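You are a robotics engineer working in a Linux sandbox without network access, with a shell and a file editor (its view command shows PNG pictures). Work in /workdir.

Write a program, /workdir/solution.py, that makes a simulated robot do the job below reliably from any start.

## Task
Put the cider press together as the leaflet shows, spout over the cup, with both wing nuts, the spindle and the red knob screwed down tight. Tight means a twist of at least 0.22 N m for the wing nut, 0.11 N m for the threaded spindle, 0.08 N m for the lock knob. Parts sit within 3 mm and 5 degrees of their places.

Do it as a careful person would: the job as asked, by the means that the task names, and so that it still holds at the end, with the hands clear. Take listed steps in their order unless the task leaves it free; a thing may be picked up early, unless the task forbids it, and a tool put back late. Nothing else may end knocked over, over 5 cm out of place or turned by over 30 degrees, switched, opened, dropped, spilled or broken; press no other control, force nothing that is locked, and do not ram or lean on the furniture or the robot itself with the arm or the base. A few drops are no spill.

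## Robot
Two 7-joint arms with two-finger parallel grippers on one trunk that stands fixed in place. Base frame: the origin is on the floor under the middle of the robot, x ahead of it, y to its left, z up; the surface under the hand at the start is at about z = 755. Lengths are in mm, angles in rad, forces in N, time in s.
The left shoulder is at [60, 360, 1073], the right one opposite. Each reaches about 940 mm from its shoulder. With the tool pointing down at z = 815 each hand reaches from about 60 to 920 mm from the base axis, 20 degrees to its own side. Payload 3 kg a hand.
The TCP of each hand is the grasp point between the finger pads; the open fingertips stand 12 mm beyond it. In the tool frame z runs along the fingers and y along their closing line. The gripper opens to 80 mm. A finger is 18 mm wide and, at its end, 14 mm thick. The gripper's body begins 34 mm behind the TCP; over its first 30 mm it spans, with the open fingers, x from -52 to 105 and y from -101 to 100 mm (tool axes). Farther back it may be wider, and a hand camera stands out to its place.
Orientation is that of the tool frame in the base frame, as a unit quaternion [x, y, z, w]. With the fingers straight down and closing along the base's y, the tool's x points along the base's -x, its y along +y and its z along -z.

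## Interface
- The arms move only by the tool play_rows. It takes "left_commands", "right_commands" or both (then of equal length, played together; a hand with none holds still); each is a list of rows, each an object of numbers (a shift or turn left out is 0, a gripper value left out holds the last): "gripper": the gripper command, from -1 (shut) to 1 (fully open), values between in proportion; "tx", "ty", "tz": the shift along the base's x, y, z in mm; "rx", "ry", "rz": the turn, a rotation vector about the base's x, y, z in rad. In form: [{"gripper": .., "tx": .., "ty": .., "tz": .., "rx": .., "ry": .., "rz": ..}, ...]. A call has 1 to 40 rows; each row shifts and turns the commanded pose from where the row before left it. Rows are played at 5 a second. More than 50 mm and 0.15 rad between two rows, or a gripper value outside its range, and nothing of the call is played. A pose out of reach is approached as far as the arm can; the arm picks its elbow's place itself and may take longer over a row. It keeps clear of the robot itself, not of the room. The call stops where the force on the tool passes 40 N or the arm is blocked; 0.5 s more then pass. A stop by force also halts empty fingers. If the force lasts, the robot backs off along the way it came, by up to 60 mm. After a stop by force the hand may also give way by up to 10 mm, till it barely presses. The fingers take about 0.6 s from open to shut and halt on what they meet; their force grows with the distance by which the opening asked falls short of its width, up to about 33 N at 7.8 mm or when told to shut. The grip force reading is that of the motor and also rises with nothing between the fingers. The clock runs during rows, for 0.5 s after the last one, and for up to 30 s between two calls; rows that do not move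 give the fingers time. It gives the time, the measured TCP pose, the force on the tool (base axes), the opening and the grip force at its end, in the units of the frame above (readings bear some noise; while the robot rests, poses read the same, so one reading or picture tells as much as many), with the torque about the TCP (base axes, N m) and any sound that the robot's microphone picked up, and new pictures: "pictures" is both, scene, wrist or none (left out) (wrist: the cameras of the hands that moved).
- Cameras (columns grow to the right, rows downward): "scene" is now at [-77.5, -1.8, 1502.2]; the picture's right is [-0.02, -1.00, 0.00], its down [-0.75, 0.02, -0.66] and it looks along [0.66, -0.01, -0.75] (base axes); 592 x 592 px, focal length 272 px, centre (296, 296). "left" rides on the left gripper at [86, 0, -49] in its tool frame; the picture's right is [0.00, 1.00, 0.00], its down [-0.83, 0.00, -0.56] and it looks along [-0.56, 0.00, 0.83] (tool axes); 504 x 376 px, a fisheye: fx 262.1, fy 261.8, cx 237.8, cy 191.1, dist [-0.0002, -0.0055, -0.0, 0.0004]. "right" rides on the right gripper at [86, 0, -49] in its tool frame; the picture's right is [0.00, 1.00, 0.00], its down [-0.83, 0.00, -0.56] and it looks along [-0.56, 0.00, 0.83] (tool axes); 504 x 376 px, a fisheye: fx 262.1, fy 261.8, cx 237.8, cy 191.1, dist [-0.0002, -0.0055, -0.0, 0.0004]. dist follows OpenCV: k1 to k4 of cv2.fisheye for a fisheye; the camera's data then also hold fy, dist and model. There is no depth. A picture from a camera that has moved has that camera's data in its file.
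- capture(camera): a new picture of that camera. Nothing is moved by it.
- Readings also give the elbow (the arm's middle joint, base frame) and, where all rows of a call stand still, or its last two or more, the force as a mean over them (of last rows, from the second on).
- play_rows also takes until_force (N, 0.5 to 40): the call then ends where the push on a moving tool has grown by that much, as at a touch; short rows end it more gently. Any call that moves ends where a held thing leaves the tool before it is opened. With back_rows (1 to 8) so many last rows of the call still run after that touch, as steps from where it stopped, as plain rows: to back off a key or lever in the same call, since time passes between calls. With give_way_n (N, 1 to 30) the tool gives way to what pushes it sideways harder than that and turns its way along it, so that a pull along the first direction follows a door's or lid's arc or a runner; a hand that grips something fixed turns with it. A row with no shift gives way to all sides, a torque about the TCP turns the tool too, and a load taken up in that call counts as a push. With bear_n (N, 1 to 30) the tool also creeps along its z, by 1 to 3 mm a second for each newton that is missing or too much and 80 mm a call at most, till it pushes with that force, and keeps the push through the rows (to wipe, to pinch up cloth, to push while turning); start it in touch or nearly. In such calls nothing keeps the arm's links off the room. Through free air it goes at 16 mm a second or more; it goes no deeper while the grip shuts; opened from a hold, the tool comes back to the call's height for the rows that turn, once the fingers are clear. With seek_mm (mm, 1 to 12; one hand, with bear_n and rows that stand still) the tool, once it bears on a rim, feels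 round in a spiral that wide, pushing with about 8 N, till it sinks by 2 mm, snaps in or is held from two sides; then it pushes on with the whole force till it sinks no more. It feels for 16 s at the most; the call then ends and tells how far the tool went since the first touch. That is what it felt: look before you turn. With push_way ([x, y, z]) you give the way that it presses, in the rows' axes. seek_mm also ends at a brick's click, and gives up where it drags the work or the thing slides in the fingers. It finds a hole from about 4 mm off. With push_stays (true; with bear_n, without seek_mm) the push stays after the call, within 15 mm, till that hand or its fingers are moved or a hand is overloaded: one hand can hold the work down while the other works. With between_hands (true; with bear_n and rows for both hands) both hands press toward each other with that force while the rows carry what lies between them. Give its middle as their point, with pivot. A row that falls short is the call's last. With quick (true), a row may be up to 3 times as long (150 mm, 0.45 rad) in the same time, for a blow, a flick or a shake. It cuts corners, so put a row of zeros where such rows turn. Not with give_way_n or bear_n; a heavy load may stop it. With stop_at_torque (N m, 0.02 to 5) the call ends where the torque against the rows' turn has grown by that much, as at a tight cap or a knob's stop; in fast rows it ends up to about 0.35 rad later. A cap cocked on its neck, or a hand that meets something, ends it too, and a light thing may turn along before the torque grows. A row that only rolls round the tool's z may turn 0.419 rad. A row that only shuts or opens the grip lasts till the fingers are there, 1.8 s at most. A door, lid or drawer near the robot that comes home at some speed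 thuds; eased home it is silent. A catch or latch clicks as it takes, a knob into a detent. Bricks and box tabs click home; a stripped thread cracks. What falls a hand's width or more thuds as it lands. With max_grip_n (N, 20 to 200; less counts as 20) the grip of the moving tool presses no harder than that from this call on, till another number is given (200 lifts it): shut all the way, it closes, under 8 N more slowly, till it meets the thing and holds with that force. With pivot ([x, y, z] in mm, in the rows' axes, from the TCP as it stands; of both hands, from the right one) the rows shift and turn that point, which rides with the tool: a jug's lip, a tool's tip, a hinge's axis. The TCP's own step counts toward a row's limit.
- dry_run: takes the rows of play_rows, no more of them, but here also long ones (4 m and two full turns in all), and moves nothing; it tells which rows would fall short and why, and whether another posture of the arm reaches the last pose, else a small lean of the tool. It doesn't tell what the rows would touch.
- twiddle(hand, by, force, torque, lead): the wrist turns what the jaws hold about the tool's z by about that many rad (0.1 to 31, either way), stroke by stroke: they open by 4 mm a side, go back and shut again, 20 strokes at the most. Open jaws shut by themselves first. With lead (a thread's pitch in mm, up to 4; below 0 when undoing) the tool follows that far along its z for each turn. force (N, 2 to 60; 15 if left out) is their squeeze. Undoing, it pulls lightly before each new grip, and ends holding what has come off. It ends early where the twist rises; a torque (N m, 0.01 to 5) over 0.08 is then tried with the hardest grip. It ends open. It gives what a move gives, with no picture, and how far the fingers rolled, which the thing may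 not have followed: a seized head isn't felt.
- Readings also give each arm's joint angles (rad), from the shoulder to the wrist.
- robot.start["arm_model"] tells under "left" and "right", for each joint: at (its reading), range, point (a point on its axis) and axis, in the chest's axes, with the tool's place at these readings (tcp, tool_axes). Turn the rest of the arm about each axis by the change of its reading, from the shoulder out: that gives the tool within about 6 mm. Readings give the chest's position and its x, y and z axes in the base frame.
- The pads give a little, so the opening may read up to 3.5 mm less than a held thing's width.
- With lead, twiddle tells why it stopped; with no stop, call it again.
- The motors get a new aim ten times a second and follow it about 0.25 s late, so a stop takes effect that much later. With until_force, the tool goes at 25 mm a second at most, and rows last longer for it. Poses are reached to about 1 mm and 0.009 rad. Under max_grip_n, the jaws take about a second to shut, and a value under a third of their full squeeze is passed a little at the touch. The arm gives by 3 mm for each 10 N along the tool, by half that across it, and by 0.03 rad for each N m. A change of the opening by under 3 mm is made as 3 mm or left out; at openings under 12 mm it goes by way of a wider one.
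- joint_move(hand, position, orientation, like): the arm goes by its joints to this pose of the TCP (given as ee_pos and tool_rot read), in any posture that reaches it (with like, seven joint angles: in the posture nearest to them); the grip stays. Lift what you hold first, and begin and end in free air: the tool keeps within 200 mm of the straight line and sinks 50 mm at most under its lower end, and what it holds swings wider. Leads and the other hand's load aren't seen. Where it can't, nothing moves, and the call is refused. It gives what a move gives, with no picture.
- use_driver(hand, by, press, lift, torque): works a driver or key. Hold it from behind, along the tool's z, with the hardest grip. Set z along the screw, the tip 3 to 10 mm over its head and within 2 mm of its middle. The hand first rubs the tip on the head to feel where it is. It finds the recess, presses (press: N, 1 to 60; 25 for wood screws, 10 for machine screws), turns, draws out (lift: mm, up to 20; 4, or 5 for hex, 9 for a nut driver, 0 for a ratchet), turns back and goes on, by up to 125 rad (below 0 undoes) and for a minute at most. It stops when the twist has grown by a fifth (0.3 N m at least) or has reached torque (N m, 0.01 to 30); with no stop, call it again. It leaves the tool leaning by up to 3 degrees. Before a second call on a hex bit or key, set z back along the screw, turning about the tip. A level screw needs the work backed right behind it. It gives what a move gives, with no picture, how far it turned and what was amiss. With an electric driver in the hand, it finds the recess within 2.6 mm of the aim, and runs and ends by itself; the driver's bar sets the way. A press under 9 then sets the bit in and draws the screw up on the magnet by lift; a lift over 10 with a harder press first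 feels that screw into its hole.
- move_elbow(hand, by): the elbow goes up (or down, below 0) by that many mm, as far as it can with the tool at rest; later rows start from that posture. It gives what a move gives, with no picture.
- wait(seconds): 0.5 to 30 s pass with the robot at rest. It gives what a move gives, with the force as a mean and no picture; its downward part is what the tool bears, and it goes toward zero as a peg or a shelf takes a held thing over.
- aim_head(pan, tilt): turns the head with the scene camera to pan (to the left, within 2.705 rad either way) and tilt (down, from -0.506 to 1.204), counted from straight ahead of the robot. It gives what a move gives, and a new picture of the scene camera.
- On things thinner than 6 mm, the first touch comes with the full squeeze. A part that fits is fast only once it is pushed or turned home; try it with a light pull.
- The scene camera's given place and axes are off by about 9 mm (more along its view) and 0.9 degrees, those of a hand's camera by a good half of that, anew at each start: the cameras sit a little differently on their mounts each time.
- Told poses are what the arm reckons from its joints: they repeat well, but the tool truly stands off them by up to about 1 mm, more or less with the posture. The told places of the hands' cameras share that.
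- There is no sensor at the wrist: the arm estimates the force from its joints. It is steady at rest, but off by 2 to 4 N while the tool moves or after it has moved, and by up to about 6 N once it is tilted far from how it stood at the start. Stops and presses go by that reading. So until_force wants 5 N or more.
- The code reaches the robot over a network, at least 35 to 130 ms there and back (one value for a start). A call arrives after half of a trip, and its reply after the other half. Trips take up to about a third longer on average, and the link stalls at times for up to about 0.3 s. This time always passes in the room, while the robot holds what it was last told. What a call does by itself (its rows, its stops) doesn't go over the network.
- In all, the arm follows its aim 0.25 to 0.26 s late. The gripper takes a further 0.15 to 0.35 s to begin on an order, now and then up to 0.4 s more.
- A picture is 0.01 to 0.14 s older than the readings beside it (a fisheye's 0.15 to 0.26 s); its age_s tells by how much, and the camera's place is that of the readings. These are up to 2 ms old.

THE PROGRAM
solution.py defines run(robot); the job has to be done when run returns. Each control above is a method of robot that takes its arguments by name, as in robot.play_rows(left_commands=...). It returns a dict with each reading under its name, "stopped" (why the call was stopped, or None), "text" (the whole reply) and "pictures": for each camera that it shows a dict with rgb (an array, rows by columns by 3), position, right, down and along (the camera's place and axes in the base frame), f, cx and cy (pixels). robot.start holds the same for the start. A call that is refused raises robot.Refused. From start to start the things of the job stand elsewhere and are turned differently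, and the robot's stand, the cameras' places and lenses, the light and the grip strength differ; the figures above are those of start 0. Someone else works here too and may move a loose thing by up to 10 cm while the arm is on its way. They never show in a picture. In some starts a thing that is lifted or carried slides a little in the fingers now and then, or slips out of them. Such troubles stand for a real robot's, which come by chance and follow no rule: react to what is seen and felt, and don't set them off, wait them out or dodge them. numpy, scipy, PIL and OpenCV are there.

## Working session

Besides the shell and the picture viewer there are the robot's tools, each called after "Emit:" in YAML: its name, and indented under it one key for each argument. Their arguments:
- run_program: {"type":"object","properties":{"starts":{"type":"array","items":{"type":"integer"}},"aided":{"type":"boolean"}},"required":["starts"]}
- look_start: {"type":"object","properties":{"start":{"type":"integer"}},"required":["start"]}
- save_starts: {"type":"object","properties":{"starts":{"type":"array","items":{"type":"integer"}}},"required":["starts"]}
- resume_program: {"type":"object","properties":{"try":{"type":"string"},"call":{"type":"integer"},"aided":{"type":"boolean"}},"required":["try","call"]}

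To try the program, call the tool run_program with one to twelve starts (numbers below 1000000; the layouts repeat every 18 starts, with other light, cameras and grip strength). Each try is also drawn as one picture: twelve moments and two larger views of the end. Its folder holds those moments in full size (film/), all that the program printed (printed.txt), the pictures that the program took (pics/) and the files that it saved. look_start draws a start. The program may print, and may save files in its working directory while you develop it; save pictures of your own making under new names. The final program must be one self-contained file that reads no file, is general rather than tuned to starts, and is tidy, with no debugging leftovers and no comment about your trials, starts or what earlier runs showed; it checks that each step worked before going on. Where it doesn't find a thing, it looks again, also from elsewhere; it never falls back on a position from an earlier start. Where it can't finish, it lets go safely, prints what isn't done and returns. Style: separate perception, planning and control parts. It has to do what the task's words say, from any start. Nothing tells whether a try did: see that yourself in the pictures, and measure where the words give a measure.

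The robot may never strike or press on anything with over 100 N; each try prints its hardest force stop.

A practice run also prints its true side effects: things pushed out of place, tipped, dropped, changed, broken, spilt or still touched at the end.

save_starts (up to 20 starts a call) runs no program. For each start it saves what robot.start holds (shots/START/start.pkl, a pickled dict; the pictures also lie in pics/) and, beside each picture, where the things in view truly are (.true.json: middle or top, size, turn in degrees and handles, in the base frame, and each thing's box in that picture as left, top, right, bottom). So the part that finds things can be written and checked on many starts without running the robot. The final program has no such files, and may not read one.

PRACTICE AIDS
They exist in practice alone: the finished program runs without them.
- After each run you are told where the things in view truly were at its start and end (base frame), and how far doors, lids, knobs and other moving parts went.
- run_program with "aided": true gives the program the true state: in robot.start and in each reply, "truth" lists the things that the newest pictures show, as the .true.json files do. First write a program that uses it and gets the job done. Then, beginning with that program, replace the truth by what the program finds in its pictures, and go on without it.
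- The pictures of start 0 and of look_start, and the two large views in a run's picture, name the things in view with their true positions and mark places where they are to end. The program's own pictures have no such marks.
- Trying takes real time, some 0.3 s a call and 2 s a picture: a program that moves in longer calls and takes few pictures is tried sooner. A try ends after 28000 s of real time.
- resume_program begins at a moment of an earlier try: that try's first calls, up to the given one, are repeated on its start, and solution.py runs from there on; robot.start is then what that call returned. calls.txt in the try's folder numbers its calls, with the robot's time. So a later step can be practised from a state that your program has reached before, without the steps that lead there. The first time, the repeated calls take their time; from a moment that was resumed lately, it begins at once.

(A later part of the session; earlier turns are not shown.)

```bash
cd /workdir && cat src/d1_arm.py src/d2_grasp.py | head -c 29900
```

```text
# ======================================================================================
# Planning: the arms' kinematics, room to move, and paths
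# ======================================================================================

class Arm:
    """Kinematics of one arm. All methods take any number of postures at once."""

    EASY = np.array([0.1, 0.0, 0.0, 1.9, 0.0, 1.3, -0.8])
    PULL = np.array([0.10, 0.05, 0.25, 0.0, 0.15, 0.03, 0.03])
    BALL_RADII = np.array([75, 70, 70, 72, 72, 70, 68, 68, 68, 58, 58, 55, 52], float)

    def __init__(self, start, side):
        model = start["arm_model"][side]
        chest = pose_of(Rotation.from_matrix(np.array(start["chest axes"]).T).as_matrix(), start["chest position"])
        self.at = np.array(model["at"])
        self.points = carry(chest, model["point"])
        self.axes = unit(np.array(model["axis"]) @ chest[:3, :3].T)
        self.tool_at = chest @ pose_of(Rotation.from_matrix(np.array(model["tool_axes"]).T).as_matrix(), model["tcp"])
        self.low, self.high = np.array(model["range"]).T + [[0.08], [-0.08]]
        self.low[3], self.low[5] = 0.68, -0.25  # short of a straight elbow and of a folded wrist
        self.skews = np.array([np.cross(np.eye(3), a) for a in self.axes])
        self.shoulder = self.points[0]

    def links(self, q):
        """How each link has moved from where the model gives it."""
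        change = (np.asarray(q) - self.at)[..., None, None]
        steps = np.zeros(change.shape[:-2] + (4, 4))
        steps[..., :3, :3] = np.eye(3) + np.sin(change) * self.skews + (1 - np.cos(change)) * (self.skews @ self.skews)
        steps[..., :3, 3] = self.points - np.einsum("...ij,...j->...i", steps[..., :3, :3], self.points)
        steps[..., 3, 3] = 1
        for k in range(1, 7):
            steps[..., k, :, :] = steps[..., k - 1, :, :] @ steps[..., k, :, :]
        return steps

    def joints(self, q):
        """A point on each joint's axis, the axes, and the tool's pose."""
        links = self.links(q)
        turned = links[..., :3, :3]
        return (np.einsum("...ij,...j->...i", turned, self.points) + links[..., :3, 3],
                np.einsum("...ij,...j->...i", turned, self.axes), links[..., 6, :, :] @ self.tool_at)

    def tool(self, q):
        return self.joints(q)[2]

    def balls(self, q):
        """Middles of the balls that cover the arm from the shoulder to the wrist."""
        points, axes, tool = self.joints(q)
        shoulder, upper, elbow, wrist, last = (points[..., k, :] for k in (1, 2, 3, 5, 6))
        pin = axes[..., 5, :]
        along = unit(wrist - elbow)
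        forearm = axes[..., 4, :] * np.sign((axes[..., 4, :] * along).sum(-1, keepdims=True))
        return np.stack([shoulder, (2 * shoulder + upper) / 3, (shoulder + 2 * upper) / 3, upper, elbow,
                         wrist - 330 * forearm, wrist - 230 * forearm, wrist - 115 * forearm, wrist,
                         wrist + 65 * pin, wrist - 65 * pin, last, last - 40 * tool[..., :3, 2]], -2)

    def strain(self, q):
        """How awkward a posture is: near a joint's limit or far from the easy one."""
        limits = np.exp((self.low - q) / 0.2) + np.exp((q - self.high) / 0.2)
        return (self.PULL * (q - self.EASY) ** 2 + limits).sum(-1)

    def solve(self, goals, seeds, ease=1.0, rounds=45):
        """Postures that reach the tool poses, from these seeds, and whether each does."""
        q = np.array(seeds, float)
        for k in range(rounds):
            points, axes, tool = self.joints(q)
            miss = np.c_[(goals[:, :3, 3] - tool[:, :3, 3]) / 300,
                         Rotation.from_matrix(goals[:, :3, :3] @ tool[:, :3, :3].transpose(0, 2, 1)).as_rotvec()]
            slopes = np.concatenate([np.cross(axes, tool[:, None, :3, 3] - points) / 300, axes], -1)
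            low, high = np.exp((self.low - q) / 0.2), np.exp((q - self.high) / 0.2)
            relax = -ease * (k < rounds - 6) * (2 * self.PULL * (q - self.EASY) + (high - low) / 0.2)
            give = 1 / (1 + 12 * (low + high))
            relax *= 0.6 * give
            weighed = slopes * give[..., None]
            lack = miss - np.einsum("nj,njk->nk", relax, slopes)
            pull = np.linalg.solve(slopes.transpose(0, 2, 1) @ weighed + 2e-4 * np.eye(6), lack[..., None])
            step = relax + (weighed @ pull)[..., 0]
            q = np.clip(q + step / np.maximum(1, abs(step).max(1, keepdims=True) / 0.4), self.low, self.high)
        return q, norm(miss) < 0.003

    def effort(self, first, last):
        """About how many seconds a move between postures takes."""
        way = norm(self.tool(first)[..., :3, 3] - self.tool(last)[..., :3, 3])
        return way / 200 + norm((last - first) * (1, 1, 1, 1, 1, 1, 0.6))

    def postures(self, goals, now=None):
        """The easiest posture for each tool pose and its cost, which is infinite where it is out of reach."""
        goals = np.asarray(goals).reshape(-1, 4, 4)
        best, strains = np.tile(self.EASY, (len(goals), 1)), np.full(len(goals), np.inf)
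        near = np.flatnonzero(norm(goals[:, :3, 3] - 207 * goals[:, :3, 2] - self.shoulder) < 805)
        if len(near):
            seeds = self.EASY + [(0, 0, 0, 0, bend, 0, roll) for bend, roll in
                                 ((0, -1.6), (0, 1.6), (1.3, -1.4), (1.3, 1.4), (-1.3, -1.4), (-1.3, 1.4))]
            q, reached = self.solve(np.repeat(goals[near], len(seeds), 0), np.tile(seeds, (len(near), 1)))
            strain = self.strain(q) + (0 if now is None else 0.4 * self.effort(now, q))
            strain = np.where(reached, strain, np.inf).reshape(len(near), -1)
            pick = strain.argmin(1)
            best[near], strains[near] = q.reshape(len(near), -1, 7)[np.arange(len(near)), pick], strain.min(1)
        return best, strains

    def follow(self, q, goal):
        """The posture that a straight move from q to the tool pose ends in, or None."""
        found, reached = self.solve(goal[None], [q], ease=0, rounds=15)
        return found[0] if reached[0] and abs(found[0] - q).max() < 1.3 else None


def box_distances(points, boxes):
    """Distance of each box (rows) from each point (columns); negative inside."""
    low, high = boxes.astype(np.float32).transpose(1, 2, 0)[..., None]
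    points = np.ascontiguousarray(points.T, np.float32)[:, None]
    beyond = np.maximum(low - points, points - high)
    return np.sqrt((np.maximum(beyond, 0) ** 2).sum(0)) + np.minimum(beyond.max(0), 0)


UNIT_OUTLINE = np.array([p for p in itertools.product(np.linspace(0, 1, 4), repeat=3)
                         if sum(v in (0, 1) for v in p) >= 2])


def box_outlines(boxes):
    """Points along the edges of each box."""
    return (boxes[:, None, 0] + UNIT_OUTLINE * (boxes[:, 1] - boxes[:, 0])[:, None]).reshape(-1, 3)


class Room:
    """What an arm has to keep clear of: table, board, the things on them, the leaflet and the robot itself."""

    FAR = 60.0
    LEAFLET = np.array([[(255, -20, -50), (600, 470, 90)], [(280, -20, -50), (600, 470, 180)],
                        [(305, -20, -50), (600, 470, 265)]], float)

    def __init__(self, arm, things, other_balls, unseen=0.0):
        """`unseen` is the height over the table up to which there may be things that are not listed."""
        self.arm, self.other_balls = arm, other_balls
        self.floor = things["board"][2, 3] - BOARD_THICK + unseen
        self.from_board = inverse(things["board"])
        self.blocks = np.r_[[[(*-BOARD_HALF, -50), (*BOARD_HALF, 0)]], self.LEAFLET]
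        clouds = [carry(pose, shape_of(name).cloud) for name, pose in things.items() if name != "board"]
        self.cloud = np.concatenate(clouds + [[(0, 0, 0)]])
        self.tree, self.squares = cKDTree(self.cloud), (self.cloud ** 2).sum(1)
        self.own_balls = np.array([[*(arm.shoulder - drop * Z), 95] for drop in (0, 100, 200, 290)])

    def floor_gap(self, points):
        """Distance of each point from the table, the board, and the space behind it where the leaflet stands."""
        return np.minimum(points[:, 2] - self.floor, box_distances(carry(self.from_board, points), self.blocks).min(0))

    def tip_gap(self, tool, opening):
        """Height of the fingertips over the table, or over the board where they are near it."""
        tips = carry(tool, box_outlines(hand_boxes(opening)[:2]))
        on_board = carry(self.from_board, tips)
        near = (abs(on_board[:, :2]) < BOARD_HALF + 3).all(1)
        return min(tips[:, 2].min() - self.floor, on_board[near, 2].min(initial=np.inf))

    def hand_gaps(self, tool, opening):
        """Room round the fingers and round the rest of the hand, leaving aside the floor under the fingertips."""
        boxes = hand_boxes(opening)
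        gaps = np.minimum(self.floor_gap(carry(tool, box_outlines(boxes))).reshape(len(boxes), -1).min(1), self.FAR)
        gaps[:2] = self.FAR
        middle = carry(tool, (0, 0, -60))
        local = carry(inverse(tool), self.cloud[self.squares - 2 * self.cloud @ middle < 165 ** 2 - middle @ middle])
        local = local[local[:, 2] < 35]
        if len(local):
            gaps = np.minimum(gaps, box_distances(local, boxes).min(1))
        balls = np.r_[self.other_balls, self.own_balls]
        others = box_distances(carry(inverse(tool), balls[:, :3]), boxes).min(0) - balls[:, 3]
        return gaps[:4].min(), min(gaps[4:].min(), others.min())

    def arm_gap(self, q):
        balls, radii = self.arm.balls(q)[3:], self.arm.BALL_RADII[3:]
        gaps = np.minimum(self.floor_gap(balls), self.tree.query(balls, distance_upper_bound=150)[0])
        others = (norm(balls[:, None] - self.other_balls[:, :3]) - self.other_balls[:, 3]).min(1)
        return (np.minimum(gaps, others) - radii).min()

    def load_gap(self, shape, pose):
        points = carry(pose, shape.cloud[::3])
        return min(self.floor_gap(points).min(), self.tree.query(points, distance_upper_bound=40)[0].min())

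    def gap(self, q, opening, load=None):
        """The least room round the arm, its hand and the (shape, pose in the hand) that it carries."""
        tool = self.arm.tool(q)
        gap = min(*self.hand_gaps(tool, opening), self.tip_gap(tool, opening), self.arm_gap(q))
        return min(gap, self.load_gap(load[0], tool @ load[1])) if load else gap


def plan_path(room, first, last, opening, load=None, clearance=22.0):
    """Postures to pass on the way from one to another, with straight joint moves between them; or None."""
    arm = room.arm
    ends = np.array([first, last])
    end_tools, end_gaps = arm.tool(ends), np.array([room.gap(q, opening, load) for q in ends])

    def clear(a, b):
        count = int(abs(b - a).max() / 0.04 + norm(arm.tool(a)[:3, 3] - arm.tool(b)[:3, 3]) / 25) + 2
        steps = a + np.random.default_rng(0).permutation(np.linspace(0, 1, count + 1))[:, None] * (b - a)
        places = arm.tool(steps)[:, :3, 3]
        if places[:, 2].min() < arm.tool(np.array([a, b]))[:, 2, 3].min() - 40:
            return False
        away = norm(places[:, None] - end_tools[:, :3, 3])
        needed = np.minimum((end_gaps - 1.5 + 0.12 * away).min(1), clearance)
        return all(room.gap(q, opening, load) >= need for q, need in zip(steps, needed))

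    if clear(first, last):
        return [last]
    nodes = np.r_[ends, detours(room, ends)]
    costs = arm.effort(nodes[:, None], nodes) + 1.0
    costs[0, 1] = np.inf
    checked = set()
    for _ in range(120):
        before = dijkstra(costs, indices=0, return_predecessors=True)[1]
        if before[1] < 0:
            return None
        chain = [1]
        while chain[0]:
            chain.insert(0, before[chain[0]])
        for a, b in zip(chain, chain[1:]):
            if (a, b) not in checked and not clear(nodes[a], nodes[b]):
                costs[a, b] = np.inf
                if b > 1 and room.gap(nodes[b], opening, load) < end_gaps.min():
                    costs[:, b] = np.inf
                break
            checked.add((a, b))
        else:
            return list(nodes[chain[1:]])
    return None


def detours(room, ends):
    """Postures above and behind the two ends of a path and its middle."""
    arm = room.arm
    seeds, goals = [], []
    for q in (*ends, ends.mean(0)):
        tool = arm.tool(q)
        inward = unit((arm.shoulder - tool[:3, 3]) * (1, 1, 0))
        heights = room.floor + np.array([110, 200, 290, 360, 440])
        for rise in heights[heights > tool[2, 3] + 25][:4] - tool[2, 3]:
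            goals += [moved(tool, rise * Z + back * inward) for back in (0, 90)]
        goals.append(moved(tool, -100 * tool[:3, 2]))
        seeds += [q] * (len(goals) - len(seeds))
    found, reached = arm.solve(np.array(goals), seeds, ease=0, rounds=15)
    upright = [np.r_[q[0], -0.3, 0, 1.9, 0, 1.6, q[6]] for q in ends]
    return np.r_[found[reached], upright]


DOWN = pose_of(np.diag([-1.0, 1.0, -1.0]))


def plan_view(room, posture, target, distance, opening, earlier=(), bodies=(), load=None):
    """A posture whose camera looks at the target points from another side than the earlier eyes did; or None."""
    middle = target.mean(0)
    tools = []
    for azimuth, lean, stretch in itertools.product(np.arange(12) * 30 * DEG, (-22 * DEG, 0), (1, 1.3)):
        tool = turn(Z, azimuth) @ turn(Y, -lean) @ DOWN
        camera = tool @ CAMERA_ON_TOOL
        tools.append((moved(tool, middle - stretch * distance * camera[:3, 2] - camera[:3, 3]), stretch))
    tools, stretches = map(np.array, zip(*tools))
    postures, strains = room.arm.postures(tools, posture)
    eyes = (tools @ CAMERA_ON_TOOL)[:, :3, 3]
    costs = strains + 5 * (stretches - 1)
    for eye in earlier:
        apart = np.arccos(np.clip(unit(eyes - middle) @ unit(eye - middle), -1, 1))
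        costs += 12 * np.maximum(1 - apart / (38 * DEG), 0)
    options = [k for k in np.argsort(costs) if np.isfinite(costs[k])]
    options = list(itertools.islice((k for k in options if room.gap(postures[k], opening, load) > 20), 10))
    options.sort(key=lambda k: costs[k] + 15 * hidden(target, eyes[k], bodies).mean())
    return postures[options[0]] if options else None


# ======================================================================================
# Planning: grasps, and where and how a held part is set down
# ======================================================================================

APPROACH, HOVER, RETREAT = 70.0, 24.0, 55.0
TIGHT_PLAY = 5.5


@dataclass
class Grasp:
    """A way to take a part; grasps with the same `style` hold it alike."""
    tool: np.ndarray
    held: np.ndarray  # the part's pose in the tool frame once the fingers have shut
    width: float
    opening: float
    cost: float
    style: tuple
    posture: np.ndarray = None  # at the beginning of the approach
    way_out: list = None


@dataclass
class Setting:
    """A way to set a held part down."""
    part: np.ndarray
    posture: np.ndarray  # while the part hovers over its place
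    cost: float


@dataclass
class Stance:
    """One arm as it stands, with its room when a part is in it and when that is gone."""
    side: str
    posture: np.ndarray
    room: Room
    emptied: Room


def pinched(shape, in_tool, opening, depth=11.5):
    """The points of a shape that lie between the pads, in the tool frame."""
    points = carry(in_tool, shape.cloud)
    x, y, z = points.T
    return points[(abs(x) < 9) & (abs(y) < opening / 2) & (z > -6) & (z < depth)]


def width_of(points):
    return np.ptp(points[:, 1]) if len(points) else 0.0


def crowding(room, tools, opening):
    """The cost of the room that is left round the fingers and round the hand, at the worst of these poses."""
    cost = 0
    for tool in tools:
        fingers, hand = room.hand_gaps(tool, opening)
        if fingers < 1.0 or hand < 4 or room.tip_gap(tool, opening) < 0:
            return np.inf
        cost = max(cost, 5 / fingers + 20 / hand)
    return cost


def off_the_floor(room, tool, opening):
    return moved(tool, max(0.3 - room.tip_gap(tool, opening), 0) * Z)


def proper_grasps(room, name, pose, slants=(0,)):
    """The grasps that the part's grip allows as it lies; a slant (in degrees) tips the closing axis."""
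    grip, shape, up = GRIPS[kind_of(name)], shape_of(name), pose[2, :3]
    level = wrapped(np.arctan2(up[1], up[0]) + np.pi / 2 - np.arctan2(grip.closing[1], grip.closing[0]), np.pi)
    level = np.clip(level, -grip.give * DEG, grip.give * DEG) if norm(up[:2]) > 0.1 else 0.0
    leans, opening = range(-grip.most_lean, grip.most_lean + 1, 10), grip.width + grip.play
    for spin, lean, flip, slant in itertools.product(grip.spins, leans, (0, 1), slants):
        pads = pose @ turn(Z, spin * DEG + level) @ tool_pose(grip.contact, -Z, grip.closing)
        pads = pads @ turn(Y, lean * DEG) @ turn(Z, flip * np.pi)
        tool = pads @ turn(X, slant * DEG) @ shift(0, 0, -grip.inset)
        if abs(pads[2, 1]) > 0.2 or tool[2, 2] > -0.55:
            continue
        raised = off_the_floor(room, tool, grip.width + TIGHT_PLAY)
        rise = raised[2, 3] - tool[2, 3]
        held = inverse(moved(pads, rise * Z) @ shift(0, 0, -grip.inset)) @ pose
        firm, edge = (width_of(pinched(shape, held, opening, depth)) for depth in (9, 11.8))
        if abs(edge - grip.width) < 3.5 and rise < 6:
            cost = 3 * (edge - firm > 1.5) + 0.3 * rise + 6 * abs(tool[2, 1]) + 3 * (1 + tool[2, 2])
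            style = (lean, flip, spin if kind_of(name) == "pan" else 0)
            yield Grasp(raised, held, edge, opening, cost + 0.8 * abs(lean) / grip.most_lean, style)


def slanted_grasps(room, name, pose):
    return proper_grasps(room, name, pose, (10, -10, 18, -18))


def any_grasps(room, name, pose):
    """Pinches from above that can carry a part in whatever attitude it lies."""
    shape = shape_of(name)
    cloud = carry(pose, shape.points)
    along = pose[:3, 2] if abs(pose[2, 2]) < 0.9 else pose[:3, 0]
    yaws = np.arctan2(along[1], along[0]) + np.arange(36) * 10 * DEG
    aside = np.array([0, 0.15, -0.15, 0.4, -0.4, 0.65, -0.65, 0.9, -0.9]) * shape.radius
    for yaw, offset, lean, slant in itertools.product(yaws, aside, (0, 15, -15, 30, -30, 45, -45), (0, 12, -12)):
        middle = cloud.mean(0) + offset * heading(yaw)
        heights = cloud[abs((cloud - middle) @ heading(yaw)) < 9, 2]
        if not len(heights):
            continue
        tool = shift(*middle[:2], max(heights.mean(), heights.max() - 28)) @ turn(Z, yaw) @ DOWN
        tool = tool @ turn(X, slant * DEG) @ turn(Y, lean * DEG) @ shift(0, 0, -4)
        points = pinched(shape, inverse(tool) @ pose, 4 * shape.radius)
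        width = width_of(points)
        if not 2 < width < WIDE_OPEN - TIGHT_PLAY or not steady(points):
            continue
        opening = min(width + 11, WIDE_OPEN)
        tool = off_the_floor(room, tool @ shift(0, points[:, 1].min() + width / 2), width + TIGHT_PLAY)
        points = pinched(shape, inverse(tool) @ pose, opening, 10)
        if abs(width_of(points) - width) < 1.5 and steady(points):
            cost = 0.15 * abs(offset) + 0.04 * abs(lean) + 0.15 * abs(slant) + 0.1 * abs(width - 12)
            yield Grasp(tool, inverse(tool) @ pose, width, opening, cost, (yaw, offset, lean, slant))


def steady(points):
    """Whether pads that shut on these points rest on them: turning the points a little would not narrow the grip."""
    x, y, z = points.T
    turned = [np.ptp(y + 0.12 * way) for way in (x, -x)] + [np.ptp(y + 0.12 * way) + 0.9 for way in (z, -z)]
    return min(turned) > np.ptp(y) - 0.1


def rubbing(room, points, way):
    """How much a part's points come near other things while it makes a series of shifts."""
    starts = np.cumsum([np.zeros(3), *way], axis=0)
    passed = [start + share * step for start, step in zip(starts, way)
              for share in np.linspace(0, 1, int(norm(step) / 4) + 1)]
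    gaps = room.tree.query(np.concatenate([points[::3] + by for by in passed]), distance_upper_bound=3)[0]
    return (gaps < 2.2).sum() / len(points[::3])


def ways_out(room, name, pose):
    """Shifts that take a part from its place into free air, those that rub least on other things first."""
    points = carry(pose, shape_of(name).cloud)
    lift = np.clip(room.floor + 85 - points[:, 2].min(), 55, 90)
    ways = [[lift * Z], [lift * pose[:3, 2] * np.sign(pose[2, 2]), 20 * Z]][:1 + (abs(pose[2, 2]) > 0.8)]
    ways += [[8 * Z, length * heading(yaw), lift * Z] for length in (20, 50) for yaw in np.arange(12) * 30 * DEG]
    return sorted(ways, key=lambda way: rubbing(room, points, way) + 0.001 * norm(way).sum() + 0.03 * len(way))[:4]


def clear_way_out(room, posture, tool, opening, ways):
    """The first of the ways along which the arm can go from a grasp; or None."""
    for way in ways:
        q, pose = posture, tool
        for step in way:
            passed = [moved(pose, share * step) for share in (0.3, 0.6, 1)]
            pose = passed[-1]
            q = room.arm.follow(q, pose) if np.isfinite(crowding(room, passed, opening)) else None
            if q is None or room.arm_gap(q) < 10:
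                break
        else:
            return way
    return None


def best_grasp(stance, grasps, ways, onward_cost, bound=np.inf):
    """The cheapest grasp under `bound`, counting what it costs to go on with it; or None."""
    room, arm = stance.room, stance.room.arm
    grasps = [g for g in grasps if any(np.isfinite(crowding(room, [g.tool], opening))
                                       for opening in (g.opening, g.width + TIGHT_PLAY))]
    postures, strains = arm.postures([grasp.tool @ shift(0, 0, -APPROACH) for grasp in grasps], stance.posture)
    costs = strains + [grasp.cost for grasp in grasps]
    best, onward = None, {}
    for k in np.argsort(costs):
        grasp = grasps[k]
        if costs[k] + onward.get(grasp.style, 0) + 1.0 >= bound:
            continue
        passed = [grasp.tool @ shift(0, 0, -back) for back in (0, 9, 20, 45, APPROACH)]
        cost, opening = min((costs[k] + cramp + crowding(room, passed, opening), opening)
                            for opening, cramp in ((grasp.opening, 0), (grasp.width + TIGHT_PLAY, 0.7)))
        down = arm.follow(postures[k], grasp.tool) if cost < bound else None
        if down is None or min(room.arm_gap(postures[k]), room.arm_gap(down)) < 10:
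            continue
        way = clear_way_out(stance.emptied, down, grasp.tool, grasp.width, ways)
        if way is None:
            continue
        if grasp.style not in onward:
            onward[grasp.style] = onward_cost(grasp)
        cost += onward[grasp.style] + 0.5 * arm.strain(down) + 3 * (way is not ways[0])
        if cost < bound:
            best, bound = replace(grasp, opening=opening, cost=cost, posture=postures[k], way_out=way), cost
    return best


def seat_of(name, things):
    """The pose in which a part is let go, before any thread draws it down."""
    seat = SEATS[name]
    return things[seat.host] @ shift(*seat.place) @ shift(0, 0, seat.travel)


def seat_poses(name, things):
    return [seat_of(name, things) @ turn(Z, yaw) for yaw in np.arange(0, 6.28, SEATS[name].period or 15 * DEG)]


def best_setting(room, poses, in_tool, opening, rise, posture=None):
    """The cheapest way to lower a held part into one of the poses from `rise` above it; or None."""
    arm = room.arm
    tools = [pose @ inverse(in_tool) for pose in poses]
    postures, costs = arm.postures([moved(tool, rise * Z) for tool in tools], posture)
    costs += [4 * max(-tool[2, 0], 0) for tool in tools]  # a low camera sees little of the place
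    best = None
    for k in np.argsort(costs):
        tool, bound = tools[k], best.cost if best else np.inf
        if costs[k] + 0.5 >= bound:
            break
        passed = [moved(tool, up * Z) for up in (0, rise / 2, rise)] + [tool @ shift(0, 0, -RETREAT)]
        cost = costs[k] + crowding(room, passed, opening)
        down = arm.follow(postures[k], tool) if cost < bound else None
        away = None if down is None else arm.follow(down, passed[-1])
        if away is not None and min(room.arm_gap(q) for q in (postures[k], down, away)) > 10:
            best = Setting(poses[k], postures[k], cost)
    return best


def resting_poses(room, name, pose, board, shoulders, count=6):
    """Poses, on free spots of the board that both arms reach well, for a part in its present attitude."""
    shape = shape_of(name)
    spots = carry(board, [(x, y, 0) for x in range(-100, 101, 20) for y in range(-360, 361, 20)])
    free = cKDTree(room.cloud[:, :2]).query(spots[:, :2])[0] - shape.radius
    stretch = np.max([norm(spots - shoulder) for shoulder in shoulders], axis=0)
    poses = []
    for spot in spots[np.argsort(0.1 * stretch - np.minimum(free, 45) + 100 * (free < 8))[:count]]:
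        for yaw in np.arange(8) * 45 * DEG:
            turned = turn(Z, yaw) @ pose
            foot = np.r_[carry(turned, shape.middle)[:2], carry(turned, shape.hull)[:, 2].min()]
            poses.append(moved(turned, spot - foot))
    return poses


def seating_tool(tool, held, seat, period):
    """The tool pose that puts a held part on its seat, turning it as little as may be."""
    part = tool @ held
    yaw = yaw_of(inverse(seat) @ aligning(part[:3, 2], seat[:3, 2]) @ part)
    return seat @ turn(Z, yaw - wrapped(yaw, period) if period else yaw) @ inverse(held)


def untried(grasps, failed):
    """The grasps that are unlike all of the tool poses that have failed."""
    return [grasp for grasp in grasps if not any(
        norm((grasp.tool - tool)[:3, 3]) < 5 and abs(grasp.tool[:3, 1] @ tool[:3, 1]) > np.cos(8 * DEG)
        and angle_between(grasp.tool[:3, 2], tool[:3, 2]) < 15 * DEG for tool in failed)]


def choose_grasp(name, things, stances, failed):
    """The best stance and grasp for a part, and whether that will seat it or only shift it to a free spot."""
    pose, shoulders = things[name], [stance.room.arm.shoulder for stance in stances]
    ways = ways_out(stances[0].emptied, name, pose)
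    seats = seat_poses(name, things), SEATS[name].lead_in + HOVER
    spots = resting_poses(stances[0].emptied, name, pose, things["board"], shoulders), HOVER
    for grasps_of, places in ((proper_grasps, seats), (slanted_grasps, seats), (proper_grasps, spots),
                              (any_grasps, spots)):
        best = None
        for stance in stances:
            def onward_cost(grasp):
                setting = best_setting(stance.emptied, places[0], grasp.held, grasp.opening, places[1])
                return setting.cost if setting else np.inf

            grasps = untried(grasps_of(stance.room, name, pose), failed)
            grasp = best_grasp(stance, grasps, ways, onward_cost, best[1].cost if best else np.inf)
            best = (stance, grasp, places is seats) if grasp else best
        if best:
            return best
    return choose_grasp(name, things, stances, failed[1:]) if failed else None


@dataclass
class Drag:
    """A way to draw a low part out of a corner, with a fingertip on its top."""
    tool: np.ndarray
    opening: float
    way: np.ndarray
    posture: np.ndarray  # at the beginning of the approach
    cost: float


def drag_ways(room, points):
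    """Level shifts that take a part's points away from tall things, with their costs, cheapest first."""
    tall = cKDTree(room.cloud[room.cloud[:, 2] > room.floor + 45, :2])
    ways = np.array([length * heading(yaw) for length in (20, 35, 55) for yaw in np.arange(24) * 15 * DEG])
    here, there = (np.minimum(tall.query((points.mean(0) + by)[..., :2])[0], 70) for by in (0, ways))
    costs = 0.3 * (here - there) + [20 * rubbing(room, points, [way]) + 5 * (room.floor_gap(points + way).min() < -2)
                                    for way in ways]
    return [(ways[k], costs[k]) for k in np.argsort(costs) if there[k] > here + 5]


def touching_poses(room, point):
    """Poses of the open hand that put a fingertip on a point, with their costs."""
    tips = box_outlines(hand_boxes(WIDE_OPEN)[:2])
    for yaw, lean, slant in itertools.product(range(0, 360, 10), range(-42, 43, 7), (8, 16, 24, 32, 39)):
        for side in (1, -1):
            tool = turn(Z, yaw * DEG) @ DOWN @ turn(X, side * slant * DEG) @ turn(Y, lean * DEG)
            corners = carry(tool, tips)
            tool = moved(tool, point - corners[corners[:, 2] < corners[:, 2].min() + 0.1].mean(0))
            cost = 8 * (1 + tool[2, 2]) + crowding(room, [tool], WIDE_OPEN)
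            if np.isfinite(cost):
                yield tool, cost


def plan_drag(stance, name, pose):
    """The cheapest drag for a part that no grasp can reach; or None."""
    room, arm, points = stance.emptied, stance.room.arm, carry(pose, shape_of(name).cloud)
    touches = list(touching_poses(room, points[points[:, 2] > points[:, 2].max() - 0.7].mean(0)))
    postures, costs = arm.postures([tool @ shift(0, 0, -APPROACH) for tool, _ in touches], stance.posture)
    costs += [cost for _, cost in touches]
    best, ways = None, drag_ways(room, points)
    for k in np.argsort(costs)[:min(np.isfinite(costs).sum(), 150)]:
        tool = touches[k][0]
        down, back = arm.follow(postures[k], tool), -APPROACH * tool[:3, 2]
        if down is None or not clear_way_out(room, down, tool, WIDE_OPEN, [[0.1 * Z, back]]):
            continue
        for way, way_cost in ways:
            if best and costs[k] + way_cost >= best.cost:
                break
            if clear_way_out(room, down, tool, WIDE_OPEN, [[way, 5 * Z, back]]):
                best = Drag(tool, WIDE_OPEN, way, postures[k], costs[k] + way_cost)
    return best


STROKE_END = 1.3  # the last joint's reading at which a screwing stroke ends


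def turning_posture(arm, name, pose, margin=0.0):
    """The posture over a part that is to be screwed, at the end of a stroke, and its cost; `margin` adds reach."""
    place = carry(pose, (0, 0, T
```

```bash
cd /workdir && cat src/d1_arm.py src/d2_grasp.py | tail -c +29901; cat src/e1_hand.py src/e2_bench.py
```

```text
URNINGS[kind_of(name)].height + HOVER))
    place += margin * unit((place - arm.shoulder) * (1, 1, 0))
    postures, costs = arm.postures([shift(*place) @ turn(Z, yaw) @ DOWN for yaw in np.arange(4) * 90 * DEG])
    return np.r_[postures[costs.argmin(), :6], STROKE_END], costs.min()


def pull_needed(arms, things):
    """The shift of the frame that lets an arm screw over its middle with the hand upright."""
    frame = things["frame"]
    arm = min(arms, key=lambda arm: norm(arm.shoulder - frame[:3, 3]))
    knob = frame @ shift(0, 0, SHOULDER_Z + SEATS["knob"].place[2] + SEATS["knob"].travel)
    if np.isfinite(turning_posture(arm, "knob", knob, 4)[1]):
        return np.zeros(3)
    toward = unit((arm.shoulder - frame[:3, 3]) * (1, 1, 0))
    enough = (by for by in range(10, 46, 5) if np.isfinite(turning_posture(arm, "knob", knob, 20 - by)[1]))
    return next(enough, 46) * toward


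def on_seat(name, things, loose=False):
    """A part's pose squared to its seat; a `loose` one keeps its sideways offset."""
    seat, period = seat_of(name, things), SEATS[name].period
    off = inverse(seat) @ things[name]
    yaw = yaw_of(righted(off))
    aside = carry(off, shape_of(name).middle * Z) * (loose, loose, 0)
    return seat @ shift(*aside) @ turn(Z, yaw - wrapped(yaw, period) if period else yaw)


# ======================================================================================
# Control: one hand's moves, grip and camera
# ======================================================================================

class Setback(Exception):
    """A step did not work out; it may be tried again."""


def ensure(condition, trouble):
    if not condition:
        raise Setback(trouble)


def unhindered(stopped):
    ensure(not stopped, f"a move was stopped: {stopped}")


class Link:
    """The robot and its newest readings."""

    def __init__(self, robot):
        self.robot, self.readings = robot, dict(robot.start)

    def call(self, control, **arguments):
        try:
            reply = getattr(self.robot, control)(**arguments)
        except self.robot.Refused as refusal:
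            raise Setback(f"{control} was refused: {refusal}") from None
        self.readings.update(reply)
        return reply


@dataclass
class Load:
    """A part in a hand."""
    name: str
    held: np.ndarray
    width: float
    opening: float  # for letting it go
    for_seat: bool
    lay: np.ndarray  # its pose before it was taken
    tries: int = 0

    @property
    def body(self):
        return shape_of(self.name), self.held


class Hand:
    """One arm with its gripper and camera. Its poses agree with the places that its camera is told to have."""

    def __init__(self, link, side):
        self.link, self.side = link, side
        self.arm = Arm(link.robot.start, side)
        self.mount = Mount()
        self.offset = np.zeros(3)
        self.pictured = self.load = None
        self.parking = self.arm.postures(shift(380, 520 * np.sign(self.arm.shoulder[1]), 1130) @ DOWN)[0][0]
        self.note_camera(Picture(link.robot.start["pictures"][side], self.mount), 1.0)

    def reading(self, what):
        return np.array(self.link.readings[f"{self.side}_{what}"], float)

    @property
    def pose(self):
        if self.pictured is not None:
            return self.pictured
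        return pose_of(Rotation.from_quat(self.reading("tool_rot")).as_matrix(), self.reading("ee_pos") + self.offset)

    @property
    def posture(self):
        return self.reading("joint angles")

    @property
    def opening(self):
        return float(self.reading("opening"))

    @property
    def force(self):
        return self.reading("wrist_force")

    @property
    def twist(self):
        """The torque about the upright that resists a clockwise turn."""
        return float(self.reading("wrist_torque")[2])

    @property
    def parked(self):
        return norm(self.pose[:3, 3] - self.arm.tool(self.parking)[:3, 3]) < 20

    def balls(self, posture):
        """Balls (middle, radius) that cover the arm and the hand."""
        hand = carry(self.arm.tool(posture), [(0, -60, -70), (0, 60, -70), (50, 0, -50), (0, 0, -30)])
        return np.r_[np.c_[self.arm.balls(posture), self.arm.BALL_RADII], np.c_[hand, np.full(4, 75.0)]]

    def note_camera(self, picture, weight):
        self.pictured = picture.tool
        self.offset += weight * (self.pictured[:3, 3] - self.reading("ee_pos") - self.offset)

    def act(self, control, **arguments):
        self.pictured = None
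        return self.link.call(control, **arguments)

    def rows(self, steps, opening=None, **options):
        """Plays rows of (shift, rotation vector); gives the reason if they were stopped."""
        rows = [dict(zip(("tx", "ty", "tz", "rx", "ry", "rz"), map(float, step))) for step in steps]
        if opening is not None:
            rows[0]["gripper"] = float(np.clip(2 * opening / WIDE_OPEN - 1, -1, 1))
        for k in range(0, len(rows), 40):
            stopped = self.act("play_rows", **{f"{self.side}_commands": rows[k:k + 40]}, **options)["stopped"]
            if stopped:
                return stopped
        return None

    def line(self, goal, speed=200.0, **options):
        """Moves straight to a pose; gives the reason if it was stopped."""
        step = np.r_[goal[:3, 3] - self.pose[:3, 3], rotation_between(self.pose, goal)]
        count = int(max(norm(step[:3]) / (speed / 5), norm(step[3:]) / 0.13)) + 1
        return self.rows([step / count] * count, **options)

    def slide(self, by, speed=200.0, **options):
        return self.line(moved(self.pose, by), speed, **options)

    def roll(self, angle, sink=0.0, **options):
        """Turns the upright hand clockwise while it sinks a little."""
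        count = int(abs(angle) / 0.4) + 1
        return self.rows([(0, 0, -sink / count, 0, 0, -angle / count)] * count, **options)

    def swing(self, posture, splits=2):
        """Moves by the joints to a posture; gives the reason if it was stopped."""
        goal = self.arm.tool(posture)
        try:
            return self.act("joint_move", hand=self.side, position=(goal[:3, 3] - self.offset).tolist(),
                            orientation=Rotation.from_matrix(goal[:3, :3]).as_quat().tolist(),
                            like=posture.tolist())["stopped"]
        except Setback:
            if not splits:
                raise
        return self.swing((self.posture + posture) / 2, splits - 1) or self.swing(posture, splits - 1)

    def grip(self, opening, **options):
        return self.rows([np.zeros(6)], opening, **options)

    def rest(self, seconds=0.5):
        self.link.call("wait", seconds=seconds)

    def look(self):
        self.rest()
        picture = Picture(self.link.call("capture", camera=self.side)["pictures"][self.side], self.mount, self.opening)
        self.note_camera(picture, 0.3)
        return picture


# ======================================================================================
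# Control: moving about the bench, and looking for things
# ======================================================================================

class Bench:
    """Both hands, and what is known of the things before them."""

    def __init__(self, robot):
        self.link = Link(robot)
        self.hands = {side: Hand(self.link, side) for side in ("right", "left")}
        self.things = {}
        self.press = ["frame"]  # and the parts that sit on it
        self.press_lost = False
        self.unseen = PRESS_HEIGHT  # over the table; up to it there may be things that have not been found

    def other(self, hand):
        return next(other for other in self.hands.values() if other is not hand)

    def nearest_hands(self, place):
        return sorted(self.hands.values(), key=lambda hand: norm(hand.arm.shoulder - place) + 40 * hand.parked)

    def room(self, hand, without=None, unseen=0.0):
        """The hand's room while the other arm is parked."""
        other = self.other(hand)
        things = {name: pose for name, pose in self.things.items() if name != without}
        return Room(hand.arm, things, other.balls(other.parking), max(unseen, self.unseen))

    def stances(self, name):
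        return [Stance(hand.side, hand.posture, self.room(hand), self.room(hand, name))
                for hand in self.nearest_hands(self.things[name][:3, 3])]

    def travel(self, hand, posture):
        other = self.other(hand)
        room = Room(hand.arm, self.things, other.balls(other.posture), self.unseen)
        path = plan_path(room, hand.posture, posture, hand.opening, hand.load and hand.load.body)
        ensure(path, f"the {hand.side} arm has no free path")
        for waypoint in path:
            unhindered(hand.swing(waypoint))

    def park(self, hand):
        if not hand.parked:
            self.travel(hand, hand.parking)

    def go(self, hand, posture):
        self.park(self.other(hand))
        self.travel(hand, posture)

    def move_press(self, frame):
        change = frame @ inverse(self.things["frame"])
        for name in self.press:
            self.things[name] = change @ self.things[name]

    def middle(self, name):
        return carry(self.things[name], shape_of(name).middle)


class Scout:
    """Takes the cameras to where they can see, and keeps the bench's knowledge up to date."""

    SEARCH_ORDER = ("pan", "beam", "cage", "wheel", "cup", "disc", "strainer", "knob", "spindle", "nut 1", "nut 2")
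    STATIONS = [(x, y, 0) for x in (-110, 110) for y in (-380, -190, 0, 190, 380)]

    def __init__(self, bench):
        self.bench, self.things = bench, bench.things

    def look_round(self, target, distance, count, hands=None, earlier=()):
        """Up to `count` pictures of the target points from different sides, by the nearest hand that can."""
        bench, pictures = self.bench, []
        for hand in hands or bench.nearest_hands(target.mean(0)):
            room = bench.room(hand, unseen=75)
            while len(pictures) < count:
                eyes = [picture.eye for picture in (*earlier, *pictures)]
                posture = plan_view(room, hand.posture, target, distance, hand.opening, eyes, bodies_of(self.things))
                if posture is None:
                    break
                bench.go(hand, posture)
                pictures.append(hand.look())
        return pictures

    def find_board(self):
        link = self.bench.link
        for aim in (None, (0, 0.7), (0.45, 0.8), (-0.45, 0.8), (0, 1.05)):
            reply = link.call("aim_head", pan=aim[0], tilt=aim[1]) if aim else link.robot.start
            pictures = [Picture(reply["pictures"]["scene"], Mount())]
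            board, contrast = board_contrast(pictures, (650, 0, TABLE_Z + BOARD_THICK), 450, 15,
                                             np.arange(-40, 41, 8) * DEG)
            if contrast > 0.2:
                return board_contrast(pictures, board[:3, 3], 20, 5, yaw_of(board) + np.arange(-5, 6) * DEG)[0]
        raise Setback("the board is not in sight")

    def survey(self):
        """Finds the board and the frame, sets the hands' cameras by them, and finds the loose parts."""
        bench, things, seen = self.bench, self.things, []
        things["board"] = self.find_board()
        for hand in bench.hands.values():
            half, middle = (carry(things["board"], [(-20, y * np.sign(hand.arm.shoulder[1]), 0)]) for y in (200, 0))
            pictures = self.look_round(half, 370, 3, [hand])
            pictures += self.look_round(middle, 370, 1, [hand], pictures[-1:])
            ensure(len(pictures) > 1, "the board is out of reach")
            hand.mount.error = np.eye(4)
            board, frame = calibrate(pictures, things["board"])
            ensure(frame.sound, "the frame is not in sight")
            things.update(board=board, stands=board, frame=frame.pose)
            seen += pictures
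        for name in self.SEARCH_ORDER:
            match = find_part(name, seen, things, things["board"][:3, 3], (240, 500))
            if match:
                things[name] = match.pose
        bench.unseen = 0.0

    def leads(self, name):
        """Places where a part may be: where it was last known, then what a search further afield turns up."""
        stations = carry(self.things["board"], self.STATIONS)
        if name in self.things:
            last = self.bench.middle(name)
            yield last
            stations = [last, *sorted(stations, key=lambda station: norm(station - last))]
        for station in stations:
            pictures = self.look_round(station[None], 320, 2)
            match = pictures and find_part(name, pictures, self.things, station, (170, 170))
            if match:
                self.things[name] = match.pose
                yield self.bench.middle(name)

    def locate(self, name):
        """Measures a loose part, and the things next to it, from close by."""
        shape = shape_of(name)
        for place in self.leads(name):
            for _ in range(2):
                target = place + 0.4 * shape.radius * np.array([X, -X, Y, -Y, Z / 4])
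                pictures = self.look_round(target, 150 + 1.1 * shape.radius, 2)
                match = pictures and self.sight(name, pictures, place)
                if not match:
                    break
                self.things[name] = match.pose
                if norm(self.bench.middle(name) - place) < 40:
                    self.renew_neighbours(name, pictures)
                    return
                place = self.bench.middle(name)
        raise Setback(f"the {name} is not to be found")

    def sight(self, name, pictures, place):
        """The match for a part near a place or, failing that, in the very pose in which it was last known."""
        match = find_part(name, pictures, self.things, place, (120, 120))
        if match is None and name in self.things:
            match = track(name, pictures, self.things, (4, 4, 4, 0.2, 0.2, 0.3))
        return match if match and match.sound else None

    def renew_neighbours(self, name, pictures):
        bench, things = self.bench, self.things
        for other in self.SEARCH_ORDER:
            if other == name or other in bench.press or other not in things:
                continue
            if norm(bench.middle(other) - bench.middle(name)) < shape_of(name).radius + shape_of(other).radius + 45:
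                match = track(other, pictures, things, (3, 3, 1, 0.05, 0.05, 0.1))
                if not match.sound and match.seen > 0.25:
                    match = find_part(other, pictures, things, bench.middle(other), (120, 120))
                if match and match.sound:
                    things[other] = match.pose

    def measure_press(self, pictures, at):
        match = track_press(pictures, self.things, self.bench.press, at)
        self.bench.press_lost = match.edges < 0.27
        ensure(not self.bench.press_lost, "the press is not where it was")
        self.bench.move_press(match.pose)

    def find_press(self):
        """Searches for the press from high above, with a hand that is free."""
        bench, things = self.bench, self.things
        place, bench.unseen = things["frame"][:3, 3], PRESS_HEIGHT
        hands = [hand for hand in bench.nearest_hands(place) if not hand.load]
        pictures = self.look_round(place[None] + 60 * Z, 380, 3, hands)
        bench.unseen = 0.0
        ensure(pictures, "the press cannot be looked at")
        views = [View(picture, SHAPES["frame"], things, bench.press) for picture in pictures]
        match = refine(views, [search_frame(views, things["board"], place)], (10, 10, 0.5, 0.001, 0.001, 0.1))
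        if match.edges > 0.2:
            bench.move_press(match.pose)
        self.measure_press(pictures, things["frame"][:3, 3])

    def measure_load(self, hand):
        """Looks at the part in a hand; gives the picture, in which that part hides what is behind it."""
        load, picture = hand.load, hand.look()
        ensure(still_held(hand), f"the {load.name} has slipped out")
        match = find_held(load.name, picture, self.things, load.held)
        if match.edges > 0.2:
            load.held = inverse(picture.tool) @ match.pose
        picture.blockers.append((shape_of(load.name), picture.tool @ load.held))
        return picture

    def misfit(self, name, pictures, depth):
        """Measures a part that has been put on the press; gives how far it is off its seat in mm and in rad."""
        bench, things, seat = self.bench, self.things, SEATS[name]
        self.measure_press(pictures, bench.middle(name))
        turns = np.arange(6) * 30 * DEG if kind_of(name) == "nut" else (0,)
        match = track(name, pictures, things, (2, 2, 1, 0.05, 0.05, 0.2), turns)
        if not match.sound:
            return np.inf, np.inf
        things[name] = match.pose
        off = inverse(seat_of(name, things) @ shift(0, 0, -depth)) @ match.pose
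        middle = shape_of(name).middle
        askew = abs(wrapped(yaw_of(off), seat.period)) if seat.period else 0
        aside = 0.5 if seat.pitch else 1.0  # a thread centres the part by itself
        return norm((carry(off, middle * Z) - middle * Z) * (aside, aside, 1)), max(tilt_of(off), askew)

    def is_seated(self, name, hand, depth=0.0):
        """Whether a part sits in its place, `depth` down its thread; in doubt it is also seen from elsewhere."""
        expected, pictures = inverse(self.things["frame"]) @ self.things[name], [hand.look()]
        for more in (0, 2):
            self.things[name] = self.things["frame"] @ expected
            pictures += self.look_round(self.bench.middle(name)[None], 190, more, [hand], pictures)
            distance, angle = self.misfit(name, pictures, depth)
            if distance < (2.8 if more else 2.0) and angle < (6 if more else 4.5) * DEG:
                return True
        return False


def still_held(hand):
    return hand.opening > max(hand.load.width - 12, 0.45 * hand.load.width)
```

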